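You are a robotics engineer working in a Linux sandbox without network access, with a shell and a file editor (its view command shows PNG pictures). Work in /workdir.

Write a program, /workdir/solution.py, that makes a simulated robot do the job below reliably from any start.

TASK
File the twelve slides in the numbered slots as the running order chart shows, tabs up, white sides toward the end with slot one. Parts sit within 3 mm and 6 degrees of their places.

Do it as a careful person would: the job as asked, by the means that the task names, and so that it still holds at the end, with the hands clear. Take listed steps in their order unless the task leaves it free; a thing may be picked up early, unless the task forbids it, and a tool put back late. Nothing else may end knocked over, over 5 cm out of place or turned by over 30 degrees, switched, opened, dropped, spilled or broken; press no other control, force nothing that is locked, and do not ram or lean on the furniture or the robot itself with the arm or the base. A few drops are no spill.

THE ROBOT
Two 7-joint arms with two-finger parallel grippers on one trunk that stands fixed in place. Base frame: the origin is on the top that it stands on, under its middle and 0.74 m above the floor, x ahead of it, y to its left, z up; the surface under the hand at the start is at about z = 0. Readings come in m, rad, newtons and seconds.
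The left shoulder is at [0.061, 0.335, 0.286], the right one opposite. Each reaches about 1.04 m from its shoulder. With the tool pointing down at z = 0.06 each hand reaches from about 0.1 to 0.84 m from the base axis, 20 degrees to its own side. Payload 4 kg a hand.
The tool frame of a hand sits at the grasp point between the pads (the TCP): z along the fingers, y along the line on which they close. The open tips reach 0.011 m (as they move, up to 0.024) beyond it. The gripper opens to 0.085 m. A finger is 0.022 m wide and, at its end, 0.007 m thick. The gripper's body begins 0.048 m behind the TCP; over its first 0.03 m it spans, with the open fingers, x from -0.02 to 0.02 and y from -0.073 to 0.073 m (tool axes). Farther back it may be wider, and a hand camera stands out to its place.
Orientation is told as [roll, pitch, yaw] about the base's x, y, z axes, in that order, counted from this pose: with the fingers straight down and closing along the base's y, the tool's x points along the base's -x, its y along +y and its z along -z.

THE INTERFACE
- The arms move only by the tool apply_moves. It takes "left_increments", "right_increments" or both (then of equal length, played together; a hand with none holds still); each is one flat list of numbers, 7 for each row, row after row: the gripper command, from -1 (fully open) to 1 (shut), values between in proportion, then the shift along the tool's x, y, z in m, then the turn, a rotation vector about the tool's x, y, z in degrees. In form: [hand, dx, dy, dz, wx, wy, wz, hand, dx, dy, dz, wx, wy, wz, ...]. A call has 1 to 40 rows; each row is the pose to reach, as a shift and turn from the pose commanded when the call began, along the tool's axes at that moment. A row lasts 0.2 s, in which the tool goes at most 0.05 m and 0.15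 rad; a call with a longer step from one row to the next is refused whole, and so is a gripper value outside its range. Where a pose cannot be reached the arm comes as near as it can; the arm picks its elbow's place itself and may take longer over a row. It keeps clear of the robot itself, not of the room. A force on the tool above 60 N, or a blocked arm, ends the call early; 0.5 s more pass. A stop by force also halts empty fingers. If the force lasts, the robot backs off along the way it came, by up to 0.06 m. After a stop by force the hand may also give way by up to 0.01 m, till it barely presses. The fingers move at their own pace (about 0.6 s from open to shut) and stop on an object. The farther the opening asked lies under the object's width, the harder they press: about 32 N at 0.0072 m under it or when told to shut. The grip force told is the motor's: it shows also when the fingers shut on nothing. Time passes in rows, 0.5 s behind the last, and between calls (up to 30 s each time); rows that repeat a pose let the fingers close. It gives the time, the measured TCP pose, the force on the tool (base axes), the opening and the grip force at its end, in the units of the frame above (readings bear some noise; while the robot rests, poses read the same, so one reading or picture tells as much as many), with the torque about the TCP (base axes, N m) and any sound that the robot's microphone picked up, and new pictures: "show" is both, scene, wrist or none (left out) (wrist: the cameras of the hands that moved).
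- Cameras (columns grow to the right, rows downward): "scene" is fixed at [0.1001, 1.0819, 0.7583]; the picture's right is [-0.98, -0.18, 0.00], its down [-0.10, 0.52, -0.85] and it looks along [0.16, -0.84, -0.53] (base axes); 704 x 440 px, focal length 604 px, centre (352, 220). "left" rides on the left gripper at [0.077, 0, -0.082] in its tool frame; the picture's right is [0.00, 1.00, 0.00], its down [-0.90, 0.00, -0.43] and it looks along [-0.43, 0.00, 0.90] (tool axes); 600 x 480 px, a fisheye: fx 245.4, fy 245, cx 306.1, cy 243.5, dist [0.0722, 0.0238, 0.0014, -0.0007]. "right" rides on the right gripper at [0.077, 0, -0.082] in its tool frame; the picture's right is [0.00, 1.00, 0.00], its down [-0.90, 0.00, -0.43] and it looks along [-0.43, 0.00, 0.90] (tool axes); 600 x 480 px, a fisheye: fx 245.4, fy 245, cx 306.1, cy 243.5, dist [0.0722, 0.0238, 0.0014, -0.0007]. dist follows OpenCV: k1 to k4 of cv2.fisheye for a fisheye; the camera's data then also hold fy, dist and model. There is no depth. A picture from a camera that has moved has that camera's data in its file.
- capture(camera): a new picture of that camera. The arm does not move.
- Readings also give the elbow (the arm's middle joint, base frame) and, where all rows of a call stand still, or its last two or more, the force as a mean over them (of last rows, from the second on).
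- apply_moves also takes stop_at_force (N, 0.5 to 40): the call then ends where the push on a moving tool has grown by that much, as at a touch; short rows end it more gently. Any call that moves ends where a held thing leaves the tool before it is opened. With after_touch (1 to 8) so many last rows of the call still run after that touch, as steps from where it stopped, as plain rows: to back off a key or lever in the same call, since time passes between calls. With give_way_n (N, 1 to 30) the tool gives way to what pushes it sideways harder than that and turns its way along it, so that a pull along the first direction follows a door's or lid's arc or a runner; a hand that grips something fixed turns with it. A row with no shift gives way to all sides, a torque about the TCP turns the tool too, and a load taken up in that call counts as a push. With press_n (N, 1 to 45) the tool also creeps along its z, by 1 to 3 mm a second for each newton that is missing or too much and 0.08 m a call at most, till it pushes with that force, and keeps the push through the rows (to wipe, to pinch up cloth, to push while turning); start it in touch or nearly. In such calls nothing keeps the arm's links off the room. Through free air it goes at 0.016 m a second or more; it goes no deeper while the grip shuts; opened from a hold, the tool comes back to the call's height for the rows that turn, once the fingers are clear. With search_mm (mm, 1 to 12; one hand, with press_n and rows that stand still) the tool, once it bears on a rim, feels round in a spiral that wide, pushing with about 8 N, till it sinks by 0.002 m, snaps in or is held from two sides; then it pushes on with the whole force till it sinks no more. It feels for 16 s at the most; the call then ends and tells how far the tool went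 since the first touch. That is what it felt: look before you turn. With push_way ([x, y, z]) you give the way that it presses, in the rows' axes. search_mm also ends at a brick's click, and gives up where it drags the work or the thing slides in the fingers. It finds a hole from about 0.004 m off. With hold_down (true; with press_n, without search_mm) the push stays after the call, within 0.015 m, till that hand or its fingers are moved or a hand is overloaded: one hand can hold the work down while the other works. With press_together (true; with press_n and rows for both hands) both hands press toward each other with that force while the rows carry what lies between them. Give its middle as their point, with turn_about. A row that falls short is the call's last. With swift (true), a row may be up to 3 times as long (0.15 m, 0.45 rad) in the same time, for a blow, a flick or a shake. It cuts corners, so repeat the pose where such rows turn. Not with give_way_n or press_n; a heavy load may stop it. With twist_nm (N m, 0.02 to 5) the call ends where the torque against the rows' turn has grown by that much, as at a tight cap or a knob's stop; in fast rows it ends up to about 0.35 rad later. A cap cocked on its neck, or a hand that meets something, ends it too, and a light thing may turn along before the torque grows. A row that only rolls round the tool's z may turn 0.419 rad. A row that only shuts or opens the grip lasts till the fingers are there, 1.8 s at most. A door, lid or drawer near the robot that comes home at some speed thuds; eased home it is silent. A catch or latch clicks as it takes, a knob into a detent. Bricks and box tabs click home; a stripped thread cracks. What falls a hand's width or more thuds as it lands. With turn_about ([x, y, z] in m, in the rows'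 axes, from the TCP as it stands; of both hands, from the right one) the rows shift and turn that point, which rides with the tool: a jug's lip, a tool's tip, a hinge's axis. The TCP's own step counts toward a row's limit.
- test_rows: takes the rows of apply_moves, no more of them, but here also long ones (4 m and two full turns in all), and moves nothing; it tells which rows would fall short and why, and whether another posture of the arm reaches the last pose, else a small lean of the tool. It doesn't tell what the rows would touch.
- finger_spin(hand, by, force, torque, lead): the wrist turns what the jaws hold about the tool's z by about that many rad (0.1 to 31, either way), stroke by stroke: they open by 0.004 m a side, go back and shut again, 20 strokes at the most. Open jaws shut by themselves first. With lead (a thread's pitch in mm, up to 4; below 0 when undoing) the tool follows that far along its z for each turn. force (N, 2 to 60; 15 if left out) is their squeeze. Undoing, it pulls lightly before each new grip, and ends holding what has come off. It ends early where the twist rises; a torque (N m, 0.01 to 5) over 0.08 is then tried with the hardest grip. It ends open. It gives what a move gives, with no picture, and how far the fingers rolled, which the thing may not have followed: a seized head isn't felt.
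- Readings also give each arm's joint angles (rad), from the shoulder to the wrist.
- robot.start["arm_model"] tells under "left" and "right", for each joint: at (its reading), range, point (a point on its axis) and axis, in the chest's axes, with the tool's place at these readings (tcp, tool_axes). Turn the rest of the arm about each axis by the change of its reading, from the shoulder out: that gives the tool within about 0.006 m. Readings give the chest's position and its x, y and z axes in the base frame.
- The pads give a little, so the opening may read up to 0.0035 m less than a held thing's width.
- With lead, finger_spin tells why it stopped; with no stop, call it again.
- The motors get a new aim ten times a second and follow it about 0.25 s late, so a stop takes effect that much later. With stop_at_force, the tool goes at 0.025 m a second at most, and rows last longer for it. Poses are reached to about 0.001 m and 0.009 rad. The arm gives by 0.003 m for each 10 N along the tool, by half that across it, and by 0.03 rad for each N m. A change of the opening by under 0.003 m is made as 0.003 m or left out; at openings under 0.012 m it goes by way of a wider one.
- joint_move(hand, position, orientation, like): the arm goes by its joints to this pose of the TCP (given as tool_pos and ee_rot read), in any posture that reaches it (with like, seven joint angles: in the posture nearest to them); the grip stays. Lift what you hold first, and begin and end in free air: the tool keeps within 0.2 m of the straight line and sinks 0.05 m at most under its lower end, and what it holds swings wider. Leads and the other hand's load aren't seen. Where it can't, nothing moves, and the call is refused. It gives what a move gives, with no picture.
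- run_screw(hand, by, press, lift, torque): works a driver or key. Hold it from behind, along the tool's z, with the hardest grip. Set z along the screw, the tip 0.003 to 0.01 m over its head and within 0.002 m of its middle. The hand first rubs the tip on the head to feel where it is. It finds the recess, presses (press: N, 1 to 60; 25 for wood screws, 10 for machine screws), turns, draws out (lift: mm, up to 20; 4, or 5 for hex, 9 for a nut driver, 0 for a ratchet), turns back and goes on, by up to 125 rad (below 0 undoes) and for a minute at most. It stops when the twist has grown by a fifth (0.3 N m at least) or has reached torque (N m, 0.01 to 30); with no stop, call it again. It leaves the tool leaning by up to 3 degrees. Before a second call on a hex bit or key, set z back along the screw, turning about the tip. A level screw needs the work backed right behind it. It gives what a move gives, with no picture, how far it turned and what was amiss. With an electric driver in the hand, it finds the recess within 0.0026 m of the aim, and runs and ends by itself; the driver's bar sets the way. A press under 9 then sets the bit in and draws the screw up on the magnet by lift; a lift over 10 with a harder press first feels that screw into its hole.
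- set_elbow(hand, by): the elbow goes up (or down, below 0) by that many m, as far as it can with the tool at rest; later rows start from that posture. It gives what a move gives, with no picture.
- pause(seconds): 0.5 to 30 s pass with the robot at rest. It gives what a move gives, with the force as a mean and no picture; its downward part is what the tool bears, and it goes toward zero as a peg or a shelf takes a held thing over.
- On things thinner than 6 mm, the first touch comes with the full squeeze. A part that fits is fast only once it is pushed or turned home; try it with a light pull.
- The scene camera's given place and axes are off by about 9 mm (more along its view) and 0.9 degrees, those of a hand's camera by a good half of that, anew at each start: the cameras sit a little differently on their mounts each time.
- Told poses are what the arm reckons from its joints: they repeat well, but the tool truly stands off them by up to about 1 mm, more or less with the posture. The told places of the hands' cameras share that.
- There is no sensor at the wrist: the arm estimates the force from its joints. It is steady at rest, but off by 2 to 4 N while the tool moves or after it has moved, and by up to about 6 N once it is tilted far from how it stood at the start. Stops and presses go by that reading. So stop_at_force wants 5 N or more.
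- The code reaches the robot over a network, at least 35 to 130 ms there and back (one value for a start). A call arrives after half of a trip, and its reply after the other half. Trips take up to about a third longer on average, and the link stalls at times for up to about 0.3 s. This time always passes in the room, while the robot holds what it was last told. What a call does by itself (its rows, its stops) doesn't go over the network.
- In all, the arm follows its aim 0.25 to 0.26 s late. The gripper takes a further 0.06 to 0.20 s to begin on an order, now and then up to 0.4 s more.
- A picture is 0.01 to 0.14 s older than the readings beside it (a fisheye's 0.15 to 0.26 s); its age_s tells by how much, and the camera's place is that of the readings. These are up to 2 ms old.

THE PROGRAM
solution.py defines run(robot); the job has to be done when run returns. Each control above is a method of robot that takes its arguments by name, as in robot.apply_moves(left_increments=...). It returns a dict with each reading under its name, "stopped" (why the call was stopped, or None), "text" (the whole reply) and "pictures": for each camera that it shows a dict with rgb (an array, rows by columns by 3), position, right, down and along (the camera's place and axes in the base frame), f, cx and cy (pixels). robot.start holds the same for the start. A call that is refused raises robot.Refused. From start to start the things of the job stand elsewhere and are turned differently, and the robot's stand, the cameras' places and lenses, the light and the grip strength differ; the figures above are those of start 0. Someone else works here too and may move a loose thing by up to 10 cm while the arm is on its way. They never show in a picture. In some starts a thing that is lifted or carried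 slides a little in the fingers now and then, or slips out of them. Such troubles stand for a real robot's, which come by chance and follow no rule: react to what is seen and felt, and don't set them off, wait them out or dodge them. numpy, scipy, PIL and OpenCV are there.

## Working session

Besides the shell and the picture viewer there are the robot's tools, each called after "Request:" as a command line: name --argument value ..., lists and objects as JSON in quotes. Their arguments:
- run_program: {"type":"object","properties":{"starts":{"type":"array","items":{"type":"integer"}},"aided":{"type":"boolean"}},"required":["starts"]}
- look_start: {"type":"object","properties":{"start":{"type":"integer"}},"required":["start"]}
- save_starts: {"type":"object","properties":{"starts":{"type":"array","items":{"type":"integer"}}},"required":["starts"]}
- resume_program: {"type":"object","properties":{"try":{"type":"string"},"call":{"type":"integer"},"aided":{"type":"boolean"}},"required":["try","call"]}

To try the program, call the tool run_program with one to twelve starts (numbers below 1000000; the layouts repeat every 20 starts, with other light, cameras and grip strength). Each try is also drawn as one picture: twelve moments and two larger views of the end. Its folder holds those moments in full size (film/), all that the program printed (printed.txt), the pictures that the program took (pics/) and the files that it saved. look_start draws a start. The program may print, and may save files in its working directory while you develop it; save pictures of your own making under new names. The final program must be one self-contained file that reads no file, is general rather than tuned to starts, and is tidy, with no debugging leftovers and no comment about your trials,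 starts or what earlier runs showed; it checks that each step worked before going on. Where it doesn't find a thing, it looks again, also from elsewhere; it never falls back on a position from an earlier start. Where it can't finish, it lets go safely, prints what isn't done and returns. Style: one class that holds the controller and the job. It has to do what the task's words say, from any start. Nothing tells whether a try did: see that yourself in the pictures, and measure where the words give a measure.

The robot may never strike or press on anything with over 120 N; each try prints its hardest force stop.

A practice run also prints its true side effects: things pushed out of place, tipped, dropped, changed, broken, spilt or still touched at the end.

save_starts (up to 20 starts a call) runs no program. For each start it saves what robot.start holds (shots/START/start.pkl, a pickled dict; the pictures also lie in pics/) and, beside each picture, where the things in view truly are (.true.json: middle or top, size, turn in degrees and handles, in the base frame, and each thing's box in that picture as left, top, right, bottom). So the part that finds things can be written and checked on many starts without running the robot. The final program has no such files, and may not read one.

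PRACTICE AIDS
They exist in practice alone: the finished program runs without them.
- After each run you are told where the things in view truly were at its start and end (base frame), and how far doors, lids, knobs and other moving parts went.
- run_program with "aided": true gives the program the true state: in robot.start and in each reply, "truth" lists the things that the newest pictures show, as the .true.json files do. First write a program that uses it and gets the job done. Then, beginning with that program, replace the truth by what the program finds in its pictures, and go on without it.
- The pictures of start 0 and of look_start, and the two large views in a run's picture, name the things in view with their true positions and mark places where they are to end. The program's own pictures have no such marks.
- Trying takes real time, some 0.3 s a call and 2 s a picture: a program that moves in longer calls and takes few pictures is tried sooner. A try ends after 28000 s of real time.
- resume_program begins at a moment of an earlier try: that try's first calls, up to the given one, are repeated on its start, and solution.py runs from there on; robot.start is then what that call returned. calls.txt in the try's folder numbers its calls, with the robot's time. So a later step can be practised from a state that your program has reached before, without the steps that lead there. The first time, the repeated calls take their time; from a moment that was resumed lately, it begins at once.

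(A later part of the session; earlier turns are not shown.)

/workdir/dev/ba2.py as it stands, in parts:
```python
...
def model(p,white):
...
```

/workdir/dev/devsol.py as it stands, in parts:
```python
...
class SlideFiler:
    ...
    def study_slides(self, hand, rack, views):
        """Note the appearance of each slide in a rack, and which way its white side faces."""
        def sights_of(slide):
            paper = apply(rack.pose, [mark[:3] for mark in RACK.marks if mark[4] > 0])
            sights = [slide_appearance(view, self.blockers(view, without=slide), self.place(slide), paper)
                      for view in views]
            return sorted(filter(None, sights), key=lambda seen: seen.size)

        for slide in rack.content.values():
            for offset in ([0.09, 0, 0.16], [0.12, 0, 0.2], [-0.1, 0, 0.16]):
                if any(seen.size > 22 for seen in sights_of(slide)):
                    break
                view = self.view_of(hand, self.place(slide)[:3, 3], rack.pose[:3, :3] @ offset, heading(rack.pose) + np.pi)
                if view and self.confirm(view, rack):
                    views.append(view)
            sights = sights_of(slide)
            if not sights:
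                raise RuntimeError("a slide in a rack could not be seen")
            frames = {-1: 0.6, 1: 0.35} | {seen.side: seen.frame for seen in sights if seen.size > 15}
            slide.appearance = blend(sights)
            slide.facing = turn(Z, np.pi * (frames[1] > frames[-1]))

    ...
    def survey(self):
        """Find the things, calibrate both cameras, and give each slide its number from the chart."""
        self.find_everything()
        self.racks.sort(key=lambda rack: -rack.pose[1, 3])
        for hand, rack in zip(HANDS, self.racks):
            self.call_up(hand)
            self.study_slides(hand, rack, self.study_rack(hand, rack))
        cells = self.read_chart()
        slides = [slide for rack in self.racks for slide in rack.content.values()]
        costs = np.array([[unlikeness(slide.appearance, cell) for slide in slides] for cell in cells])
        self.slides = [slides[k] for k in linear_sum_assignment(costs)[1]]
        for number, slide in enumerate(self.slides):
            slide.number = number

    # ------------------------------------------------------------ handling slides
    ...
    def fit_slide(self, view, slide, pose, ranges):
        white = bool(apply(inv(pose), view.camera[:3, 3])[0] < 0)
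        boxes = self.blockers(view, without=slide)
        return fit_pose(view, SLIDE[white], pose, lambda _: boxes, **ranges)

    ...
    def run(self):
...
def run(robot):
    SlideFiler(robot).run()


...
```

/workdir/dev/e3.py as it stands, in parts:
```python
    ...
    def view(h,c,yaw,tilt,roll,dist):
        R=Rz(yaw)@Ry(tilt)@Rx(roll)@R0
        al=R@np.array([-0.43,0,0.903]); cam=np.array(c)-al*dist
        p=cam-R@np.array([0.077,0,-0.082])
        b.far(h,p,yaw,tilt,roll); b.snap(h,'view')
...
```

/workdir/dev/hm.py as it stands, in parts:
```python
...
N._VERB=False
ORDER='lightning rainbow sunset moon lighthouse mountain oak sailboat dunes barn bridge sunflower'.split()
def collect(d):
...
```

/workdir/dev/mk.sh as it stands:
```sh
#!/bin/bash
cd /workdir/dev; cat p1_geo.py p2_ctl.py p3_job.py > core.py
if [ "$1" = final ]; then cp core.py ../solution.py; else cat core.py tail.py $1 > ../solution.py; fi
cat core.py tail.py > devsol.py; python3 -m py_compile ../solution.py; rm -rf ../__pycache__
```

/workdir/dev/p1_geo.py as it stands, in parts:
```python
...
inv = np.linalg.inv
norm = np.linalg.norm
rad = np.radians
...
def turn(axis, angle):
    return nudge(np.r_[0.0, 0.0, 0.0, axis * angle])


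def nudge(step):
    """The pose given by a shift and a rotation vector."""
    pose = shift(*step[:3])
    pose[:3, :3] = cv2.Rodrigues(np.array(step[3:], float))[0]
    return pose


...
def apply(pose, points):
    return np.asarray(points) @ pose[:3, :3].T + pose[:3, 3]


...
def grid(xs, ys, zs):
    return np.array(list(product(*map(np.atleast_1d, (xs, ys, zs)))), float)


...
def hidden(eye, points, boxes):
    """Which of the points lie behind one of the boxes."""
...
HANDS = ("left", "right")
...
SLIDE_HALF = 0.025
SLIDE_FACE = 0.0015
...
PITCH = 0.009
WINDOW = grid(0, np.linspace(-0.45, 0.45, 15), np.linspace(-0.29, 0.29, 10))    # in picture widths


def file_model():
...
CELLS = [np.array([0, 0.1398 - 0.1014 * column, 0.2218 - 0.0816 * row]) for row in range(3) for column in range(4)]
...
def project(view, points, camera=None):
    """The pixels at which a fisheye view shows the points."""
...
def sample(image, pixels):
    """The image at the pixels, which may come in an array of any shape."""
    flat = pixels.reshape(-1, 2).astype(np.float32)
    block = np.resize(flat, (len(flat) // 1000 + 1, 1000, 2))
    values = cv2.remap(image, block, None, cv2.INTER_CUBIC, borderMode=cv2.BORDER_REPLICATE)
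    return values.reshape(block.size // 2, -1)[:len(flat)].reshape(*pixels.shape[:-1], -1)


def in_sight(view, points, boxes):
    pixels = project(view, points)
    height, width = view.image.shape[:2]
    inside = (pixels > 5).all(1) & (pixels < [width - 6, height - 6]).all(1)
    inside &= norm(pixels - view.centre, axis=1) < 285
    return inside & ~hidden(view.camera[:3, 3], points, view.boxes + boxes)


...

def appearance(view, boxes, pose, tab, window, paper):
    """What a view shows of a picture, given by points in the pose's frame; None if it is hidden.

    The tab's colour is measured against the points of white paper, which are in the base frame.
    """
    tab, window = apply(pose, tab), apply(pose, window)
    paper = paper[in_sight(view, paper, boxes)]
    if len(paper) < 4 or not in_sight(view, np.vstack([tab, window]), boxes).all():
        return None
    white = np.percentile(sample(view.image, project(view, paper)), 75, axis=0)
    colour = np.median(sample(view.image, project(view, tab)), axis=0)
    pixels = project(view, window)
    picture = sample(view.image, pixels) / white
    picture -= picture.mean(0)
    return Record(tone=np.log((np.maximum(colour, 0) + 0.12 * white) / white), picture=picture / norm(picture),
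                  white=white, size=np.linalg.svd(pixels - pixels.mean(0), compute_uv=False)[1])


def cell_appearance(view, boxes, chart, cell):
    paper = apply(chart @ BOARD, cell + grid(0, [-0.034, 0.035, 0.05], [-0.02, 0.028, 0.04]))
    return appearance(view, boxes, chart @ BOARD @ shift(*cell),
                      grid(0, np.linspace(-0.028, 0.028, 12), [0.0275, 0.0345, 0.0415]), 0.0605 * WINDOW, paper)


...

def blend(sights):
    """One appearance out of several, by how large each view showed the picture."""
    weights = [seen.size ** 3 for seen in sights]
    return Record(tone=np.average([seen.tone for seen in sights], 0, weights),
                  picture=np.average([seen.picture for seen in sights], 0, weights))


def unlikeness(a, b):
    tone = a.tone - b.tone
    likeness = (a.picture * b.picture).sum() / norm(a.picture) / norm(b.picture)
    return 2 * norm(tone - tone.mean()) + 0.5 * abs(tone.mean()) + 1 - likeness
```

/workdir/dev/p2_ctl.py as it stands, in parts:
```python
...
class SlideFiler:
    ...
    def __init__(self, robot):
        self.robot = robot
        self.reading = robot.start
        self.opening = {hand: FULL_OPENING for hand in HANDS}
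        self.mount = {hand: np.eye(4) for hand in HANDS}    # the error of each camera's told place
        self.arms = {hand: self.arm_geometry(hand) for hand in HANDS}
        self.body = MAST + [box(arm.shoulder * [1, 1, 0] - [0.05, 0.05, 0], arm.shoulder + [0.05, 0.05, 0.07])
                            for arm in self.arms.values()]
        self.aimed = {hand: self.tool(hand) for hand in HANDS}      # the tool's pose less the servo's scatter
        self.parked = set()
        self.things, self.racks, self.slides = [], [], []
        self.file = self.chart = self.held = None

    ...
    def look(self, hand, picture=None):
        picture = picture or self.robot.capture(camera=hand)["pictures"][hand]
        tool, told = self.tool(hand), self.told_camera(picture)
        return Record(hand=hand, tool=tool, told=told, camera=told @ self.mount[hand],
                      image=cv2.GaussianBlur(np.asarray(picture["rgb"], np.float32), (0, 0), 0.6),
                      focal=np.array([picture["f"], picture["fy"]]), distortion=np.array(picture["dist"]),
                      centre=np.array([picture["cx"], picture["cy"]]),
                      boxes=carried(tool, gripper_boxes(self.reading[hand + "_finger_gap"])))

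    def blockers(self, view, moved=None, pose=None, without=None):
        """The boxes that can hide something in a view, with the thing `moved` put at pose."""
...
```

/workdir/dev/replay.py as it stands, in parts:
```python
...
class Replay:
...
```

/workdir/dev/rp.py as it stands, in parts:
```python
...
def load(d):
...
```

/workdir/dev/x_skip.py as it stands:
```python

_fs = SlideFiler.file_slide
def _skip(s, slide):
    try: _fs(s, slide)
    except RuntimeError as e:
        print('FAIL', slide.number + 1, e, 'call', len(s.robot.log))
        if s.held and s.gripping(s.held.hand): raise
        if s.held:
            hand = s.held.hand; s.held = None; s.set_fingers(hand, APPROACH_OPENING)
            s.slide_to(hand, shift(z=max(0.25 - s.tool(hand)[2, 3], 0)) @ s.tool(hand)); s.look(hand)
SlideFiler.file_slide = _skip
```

View /tmp/m.png

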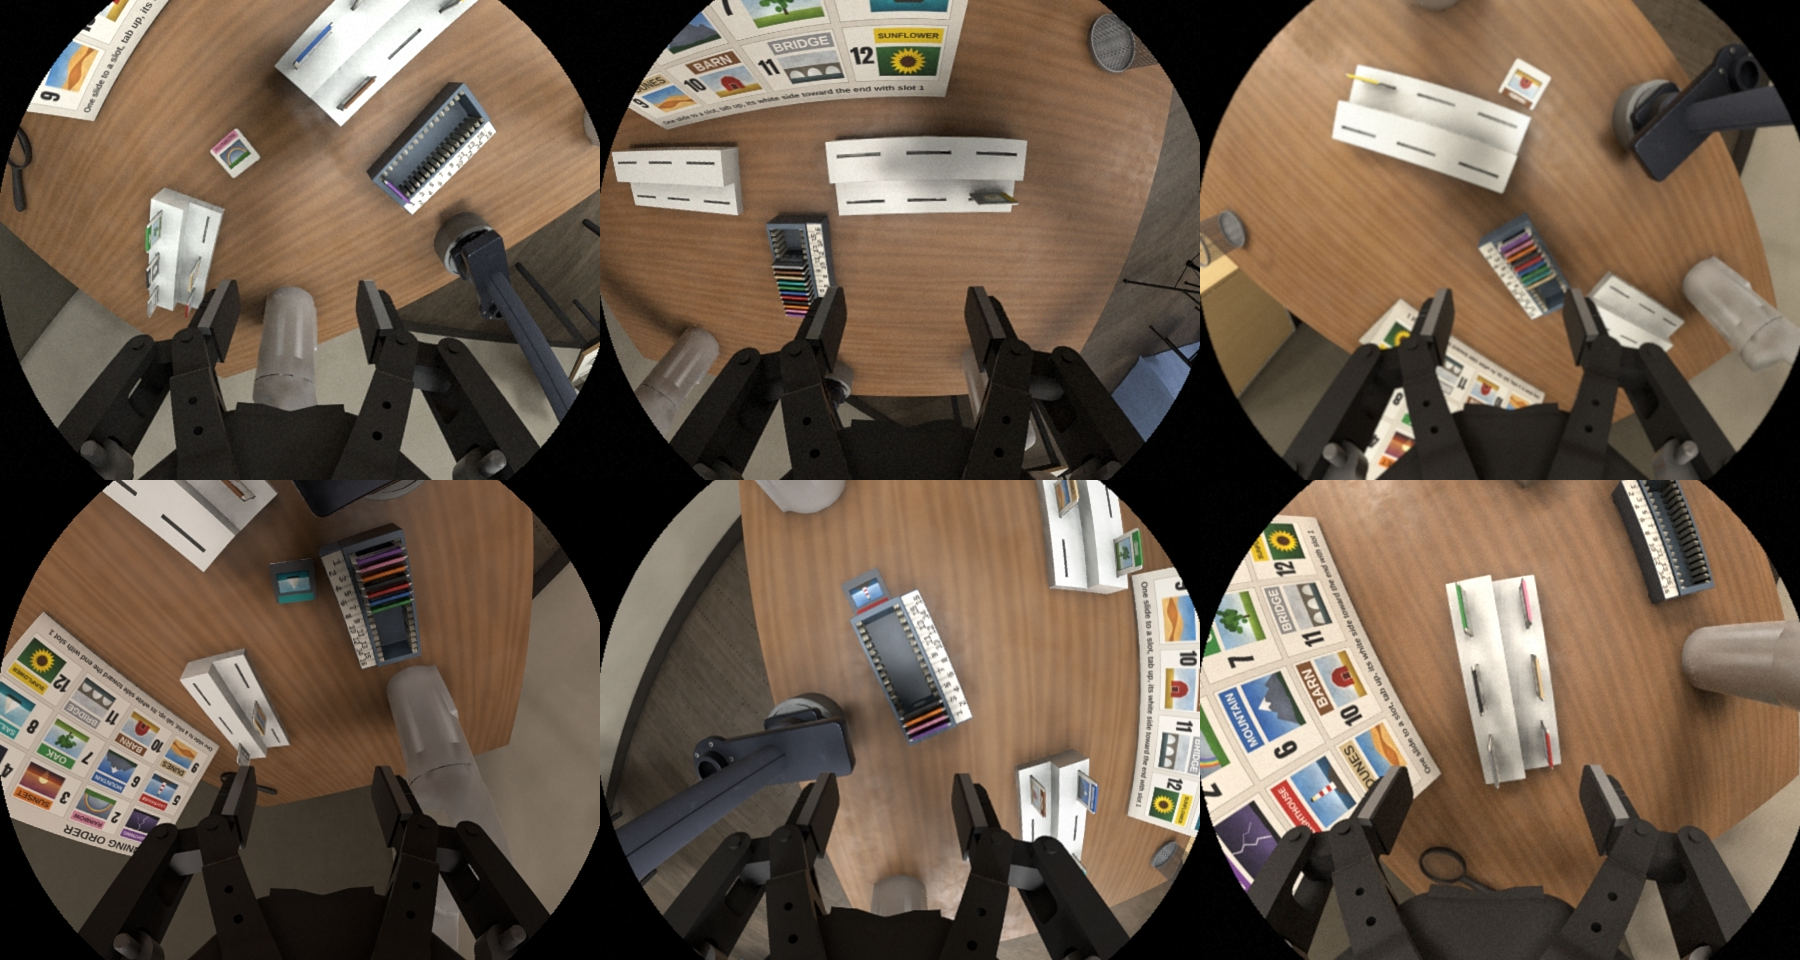

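```bash
cd /workdir/dev; python3 - <<'E'
def sub(f,*pairs):
    s=open(f).read()
    for a,b in pairs:
        assert s.count(a)==1,(f,a,s.count(a)); s=s.replace(a,b)
    open(f,'w').write(s)
s=open('p1_geo.py').read()
a=s.index("def appearance(")
s=s[:a]+'''def appearance(view, boxes, pose, tab, window, paper):
    """What a view shows of a picture, given by points in the pose's frame; None if it is hidden.

    The colours are measured against the points of white paper, which are in the base frame.
    """
    tab, window = apply(pose, tab), apply(pose, window)
    paper = paper[in_sight(view, paper, boxes)]
    if len(paper) < 4 or not in_sight(view, np.vstack([tab, window]), boxes).all():
        return None
    white = np.percentile(sample(view.image, project(view, paper)), 75, axis=0)
    pixels = project(view, window)
    return Record(tab=np.median(sample(view.image, project(view, tab)), axis=0) / white,
                  picture=sample(view.image, pixels) / white, white=white,
                  size=np.linalg.svd(pixels - pixels.mean(0), compute_uv=False)[1])


'''+s[s.index("def cell_appearance("):s.index("def blend(")]+'''def blend(sights):
    """One appearance out of several, by how large each view showed the picture."""
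    weights = [seen.size ** 3 for seen in sights]
    return Record(tab=np.average([seen.tab for seen in sights], 0, weights),
                  picture=np.average([seen.picture for seen in sights], 0, weights))


def unlikeness(a, b):
    tone = np.log((np.maximum(a.tab, 0) + 0.12) / (np.maximum(b.tab, 0) + 0.12))
    first, second = a.picture - a.picture.mean(0), b.picture - b.picture.mean(0)
    likeness = (first * second).sum() / norm(first) / norm(second)
    return 2 * norm(tone - tone.mean()) + 0.5 * abs(tone.mean()) + 1 - likeness


def paint_faces(cell):
    """Images of a slide's dark and white faces, with z down and y across at a millimetre a pixel."""
    faces = []
    for frame in (0.33, 1.0):
        face = np.full((50, 50, 3), frame, np.float32)
        face[41:, 4:46] = cell.tab
        face[12:37, 7:43] = cv2.resize(cell.picture.reshape(15, 10, 3).swapaxes(0, 1), (36, 25))
        faces.append(cv2.GaussianBlur(face, (0, 0), 0.9))
    return faces


def shows_white(view, pose):
    return bool(apply(inv(pose), view.camera[:3, 3])[0] < 0)


def resemblance(view, boxes, faces, pose, steps=np.zeros((1, 6))):
    """How much a view looks like the slide at each step from the pose, and how large it shows it."""
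    white = shows_white(view, pose)
    points = FACE + X * (-SLIDE_FACE if white else SLIDE_FACE)
    points = points[in_sight(view, apply(pose, points), boxes)]
    if len(points) < 20:
        return np.zeros(len(steps)), 0.0
    expected = sample(faces[white], points[:, 1:] * 1000 + 24.5).ravel()
    expected -= expected.mean()
    moved = points @ Rotation.from_rotvec(steps[:, 3:]).as_matrix().swapaxes(1, 2) + steps[:, None, :3]
    seen = (sample(view.image, project(view, apply(pose, moved))) / view.white).reshape(len(steps), -1)
    seen -= seen.mean(1, keepdims=True)
    sight = apply(inv(pose), view.camera[:3, 3])
    return (seen @ expected / norm(expected) / np.sqrt((seen ** 2 + 0.002).sum(1)),
            len(points) / len(FACE) * abs(sight[0]) / norm(sight))


def align_face(views, boxes, faces, pose, spread, rounds):
    """The nearby pose at which the views look most like the slide, and a score of that."""
    def scores(steps):
        results = [resemblance(view, boxes, faces, pose, steps) for view in views]
        return sum(score * size for score, size in results) / (sum(size for _, size in results) + 0.06)

    random, spread = np.random.default_rng(0), np.diag(spread) ** 2
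    for _ in range(rounds):
        steps = random.multivariate_normal(np.zeros(6), spread, 100)
        best = steps[np.argsort(scores(steps))[-12:]]
        pose, spread = pose @ nudge(best.mean(0)), 0.4 * spread + 0.6 * np.cov(best.T)
    return Record(pose=pose, score=scores(np.zeros((1, 6)))[0])


def face_patterns(faces, size):
    """Small pictures of a slide in all attitudes to a camera, with their masks and rotations."""
    pixels = grid(np.arange(-9, 10), np.arange(-9, 10), 0)[:, 1::-1]
    patterns, masks, rotations = [], [], []
    for white, (slant, ways) in product((False, True), ((0, 1), (37, 4), (53, 6), (65, 8))):
        for way, spin in product(np.arange(ways) * np.pi / ways, rad(np.arange(0, 360, 15))):
            facing = turn(Z, spin) @ turn(Y, rad(-90 if white else 90))
            pair = [turn(Z, way) @ turn(X, rad(sign * slant)) @ turn(Z, -way) @ facing for sign in (1, -1)]
            places = pixels @ inv(pair[0][:2, 1:3]).T * 50 / size
            mask = abs(places).max(1) < 23.5
            pattern = sample(faces[white], places + 24.5)
            pattern = (pattern - pattern[mask].mean()) * mask[:, None]
            patterns.append(pattern.ravel() / norm(pattern))
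            masks.append(mask)
            rotations.append(pair)
    return np.array(patterns), np.array(masks, np.float32), rotations


def coarse_faces(view, boxes, faces, centre, radius, count):
    """Rough poses at which a view may show the slide, on or above the table round the centre."""
    size, eye = 14, view.camera[:3, 3]
    patterns, masks, rotations = face_patterns([cv2.GaussianBlur(face, (0, 0), 1.2) for face in faces], size)
    step, peaks = 2 * SLIDE_HALF / size, []
    for height in (0.005, 0.05):
        points = grid(np.arange(-radius, radius, step), np.arange(-radius, radius, step), 0)
        points = points[norm(points, axis=1) < radius] + [*centre[:2], height]
        points = points[in_sight(view, points, boxes)]
        pixels, distances = project(view, points), norm(points - eye, axis=1)
        shrinks = norm(project(view, points + step * np.cross(points - eye + 1e-9, Z)
                               / norm(np.cross(points - eye + 1e-9, Z), axis=1, keepdims=True)) - pixels, axis=1)
        for shrink in np.unique(np.round(np.log(shrinks) / 0.12)):
            part = np.flatnonzero(np.round(np.log(shrinks) / 0.12) == shrink)
            scale = np.exp(0.12 * shrink)
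            image = cv2.GaussianBlur(view.image / view.white, (0, 0), 0.35 * scale).astype(np.float32)
            patches = sample(image, pixels[part, None] + scale * grid(np.arange(-9, 10), np.arange(-9, 10), 0)[:, 1::-1])
            sums, squares, areas = patches.sum(2) @ masks.T, (patches ** 2).sum(2) @ masks.T, 3 * masks.sum(1)
            scores = patches.reshape(len(part), -1) @ patterns.T / np.sqrt(squares - sums ** 2 / areas + 0.003 * areas)
            scores *= areas / (areas + 25)
            peaks += zip(scores.max(1), part * 0 + scores.argmax(1), points[part])
    poses, taken = [], []
    for score, k, point in sorted(peaks, key=lambda peak: -peak[0]):
        pixel = project(view, point)
        if all(norm(pixel - other) > 6 for other in taken):
            taken.append(pixel)
            sight = apply(inv(view.camera), point)
            toward = Rotation.align_vectors([sight], [Z])[0].as_rotvec()
            frame = view.camera @ nudge(np.r_[sight, toward])
            poses += [frame @ rotation for rotation in rotations[k]]
            if len(taken) == count:
                break
    return poses
'''
open('p1_geo.py','w').write(s)
sub('p1_geo.py',("# in picture widths\n","# in picture widths\nFACE = grid(0, np.linspace(-0.0235, 0.0235, 17), np.linspace(-0.0235, 0.0235, 17))\n"))
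sub('p2_ctl.py',("        self.arms = {hand","        self.white = {hand: np.ones(3) for hand in HANDS}   # the colour of white paper to each camera\n        self.arms = {hand"),
 ("camera=told @ self.mount[hand],","camera=told @ self.mount[hand], white=self.white[hand],"))
sub('p3_job.py',("            slide.appearance = blend(sights)\n","            slide.appearance, self.white[hand] = blend(sights), sights[-1].white\n"),
 ("            slide.number = number\n","            slide.number, slide.faces = number, paint_faces(cells[number])\n"),
 ("        white = bool(apply(inv(pose), view.camera[:3, 3])[0] < 0)\n",""),("SLIDE[white], pose","SLIDE[shows_white(view, pose)], pose"))
E
./mk.sh x_skip.py
cat > fc.py <<'E'
# per run: faces + white balance (from the run's own program's survey), and all views
import sys,os,io,pickle,contextlib,importlib.util,numpy as np
from replay import *
import devsol as N
N._VERB=False
ORDER='lightning rainbow sunset moon lighthouse mountain oak sailboat dunes barn bridge sunflower'.split()
def own(d):
    sp=importlib.util.spec_from_file_location('m',f'/workdir/runs/{d}/solution.py'); S=importlib.util.module_from_spec(sp); sys.dont_write_bytecode=True; sp.loader.exec_module(S); return S
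def info(d):
    c=f'/tmp/fc_{d}.pkl'
    if os.path.exists(c): return pickle.load(open(c,'rb'))
    S=own(d); r=Replay(d); sights=[[] for _ in range(12)]; white={}; V={}
    ca=S.cell_appearance; sa=S.slide_appearance
    def ca2(view,boxes,chart,cell):
        k=[i for i in range(12) if S.CELLS[i] is cell][0]; sights[k]+=filter(None,[N.cell_appearance(view,boxes,chart,cell)]); return ca(view,boxes,chart,cell)
    def sa2(view,*a):
        o=sa(view,*a)
        if o: white[view.hand]=o.white
        return o
    S.cell_appearance=ca2; S.slide_appearance=sa2
    class J(S._Dev):
        def look(s,hand,picture=None):
            v=super().look(hand,picture); e=r.all[v.no][2]
            if s.slides: V[v.no]=S.Record(v=v,truth=e.get('truth'),png=e['pictures'][hand]['rgb'],solids=s.blockers(v),things=[(t.model.name,t.pose) for t in s.things])
            return v
    with contextlib.redirect_stdout(io.StringIO()):
        try: J(r).run()
        except (Diverged,Exception) as e: pass
    for x in V.values(): x.v.image=None; x.v.fits=None
    o=([N.blend(s) for s in sights],white,V); pickle.dump(o,open(c,'wb')); return o
def ready(x,white):
    v=x.v; v.image=cv2.GaussianBlur(np.asarray(cv2.imdecode(x.png,1),np.float32),(0,0),0.6); v.white=white[v.hand]; return v
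E
cat > f1.py <<'E'
from fc import *
import time
for d,n,name in (('013_start14',90,'rainbow'),('013_start16',307,'sunflower'),('013_start19',282,'barn'),('011_start8',235,'sailboat'),('011_start6',169,'lighthouse')):
    cells,white,V=info(d); x=V[n]; v=ready(x,white); faces=N.paint_faces(cells[ORDER.index(name)]); t=[t for t in x.truth if name in t['name']][0]
    t0=time.time(); P=N.coarse_faces(v,[],faces,np.array(t['centre'])+[.03,.04,0],0.2,8); t1=time.time()
    F=[N.align_face([v],x.solids,faces,p,[.005,.002,.002,.1,.15,.15],7) for p in P]
    print(d,name,t['centre'],t['yaw'],'time %.1f %.1f'%(t1-t0,time.time()-t1))
    for i in np.argsort([-f.score for f in F])[:6]:
        f=F[i]; print('   rank',i//2,'%.2f'%f.score,(f.pose[:3,3]*1000).round(),'normal',f.pose[:3,0].round(2),'up',f.pose[:3,2].round(2))
E
python3 f1.py
```

```text
013_start14 rainbow [0.326, 0.201, 0.002] -93.0 time 1.3 0.5
   rank 3 0.87 [326. 206.  -9.] normal [ 0.    0.04 -1.  ] up [ 1.   -0.07  0.  ]
   rank 3 0.87 [326. 206.  -9.] normal [ 0.    0.04 -1.  ] up [ 1.   -0.07  0.  ]
   rank 0 0.86 [326. 203.  -1.] normal [-0.04  0.7  -0.71] up [ 1.   -0.03 -0.09]
   rank 0 0.70 [325. 193.   2.] normal [-0.1  -0.63 -0.77] up [ 1.   -0.08 -0.06]
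   rank 7 0.69 [520. 306.   6.] normal [-0.94 -0.32  0.13] up [ 0.25 -0.37  0.9 ]
   rank 2 0.66 [326. 211.   3.] normal [-0.02 -0.69 -0.72] up [ 1.   -0.03 -0.  ]
013_start16 sunflower [0.408, -0.272, 0.041] -176.0 time 1.3 0.5
   rank 0 0.73 [ 562. -187.   51.] normal [-0.1  -0.72 -0.69] up [ 0.11  0.68 -0.72]
   rank 0 0.64 [ 560. -187.   48.] normal [ 0.75  0.39 -0.53] up [-0.19  0.9   0.39]
   rank 4 0.55 [ 494. -260.   52.] normal [-0.16 -0.87 -0.46] up [ 0.99 -0.14 -0.08]
   rank 4 0.52 [ 495. -262.   56.] normal [ 0.26  0.71 -0.66] up [ 0.97 -0.19  0.18]
   rank 2 0.51 [ 495. -255.   53.] normal [ 0.26  0.7  -0.66] up [ 0.96 -0.17  0.2 ]
   rank 2 0.51 [ 493. -255.   54.] normal [-0.38 -0.92 -0.14] up [ 0.93 -0.37 -0.08]
013_start19 barn [0.091, -0.146, 0.002] -75.0 time 1.4 0.5
   rank 0 0.83 [  90. -148.   -1.] normal [ 0.17  0.05 -0.98] up [0.95 0.26 0.17]
   rank 0 0.81 [  90. -148.    4.] normal [-0.49 -0.33 -0.81] up [ 0.81  0.17 -0.56]
   rank 1 0.65 [ 209. -258.   59.] normal [-0.48 -0.51 -0.71] up [ 0.79  0.1  -0.61]
   rank 1 0.63 [ 212. -262.   49.] normal [ 0.74 -0.09 -0.67] up [0.55 0.66 0.52]
   rank 2 0.61 [  94. -151.   49.] normal [-0.97  0.18 -0.19] up [-0.19 -0.98  0.05]
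   rank 2 0.58 [  97. -152.   48.] normal [ 0.85 -0.24 -0.47] up [-0.14 -0.96  0.23]
011_start8 sailboat [0.136, 0.084, 0.002] 155.0 time 1.4 0.5
   rank 0 0.86 [138.  86.  -2.] normal [0.04 0.14 0.99] up [ 0.44  0.89 -0.14]
   rank 0 0.86 [138.  85.   2.] normal [-0.59 -0.58  0.56] up [0.12 0.62 0.77]
   rank 2 0.85 [138.  86.  -1.] normal [-0.59 -0.51  0.62] up [0.14 0.69 0.71]
   rank 2 0.83 [137.  85.   0.] normal [ 0.28 -0.16  0.95] up [0.35 0.94 0.05]
   rank 3 0.80 [137.  84.   4.] normal [ 0.4 -0.2  0.9] up [0.23 0.97 0.11]
   rank 1 0.78 [138.  85.   0.] normal [ 0.23 -0.73  0.65] up [0.48 0.66 0.58]
011_start6 lighthouse [0.106, 0.157, 0.002] 14.0 time 1.1 0.6
   rank 0 0.81 [105. 158.   2.] normal [ 0.28 -0.85  0.44] up [ 0.07 -0.45 -0.89]
   rank 0 0.81 [106. 156.   4.] normal [-0.09  0.53  0.85] up [ 0.26 -0.81  0.53]
   rank 1 0.79 [105. 159.  -4.] normal [ 0.49 -0.62  0.61] up [-0.09 -0.73 -0.68]
   rank 1 0.75 [107. 156.   5.] normal [-0.36  0.48  0.8 ] up [-0.22 -0.88  0.42]
   rank 2 0.61 [186.   3.  49.] normal [ 0.2  -0.46  0.86] up [ 0.93  0.37 -0.02]
   rank 5 0.59 [153. 125.  50.] normal [-0.42  0.74  0.52] up [0.91 0.37 0.19]
```

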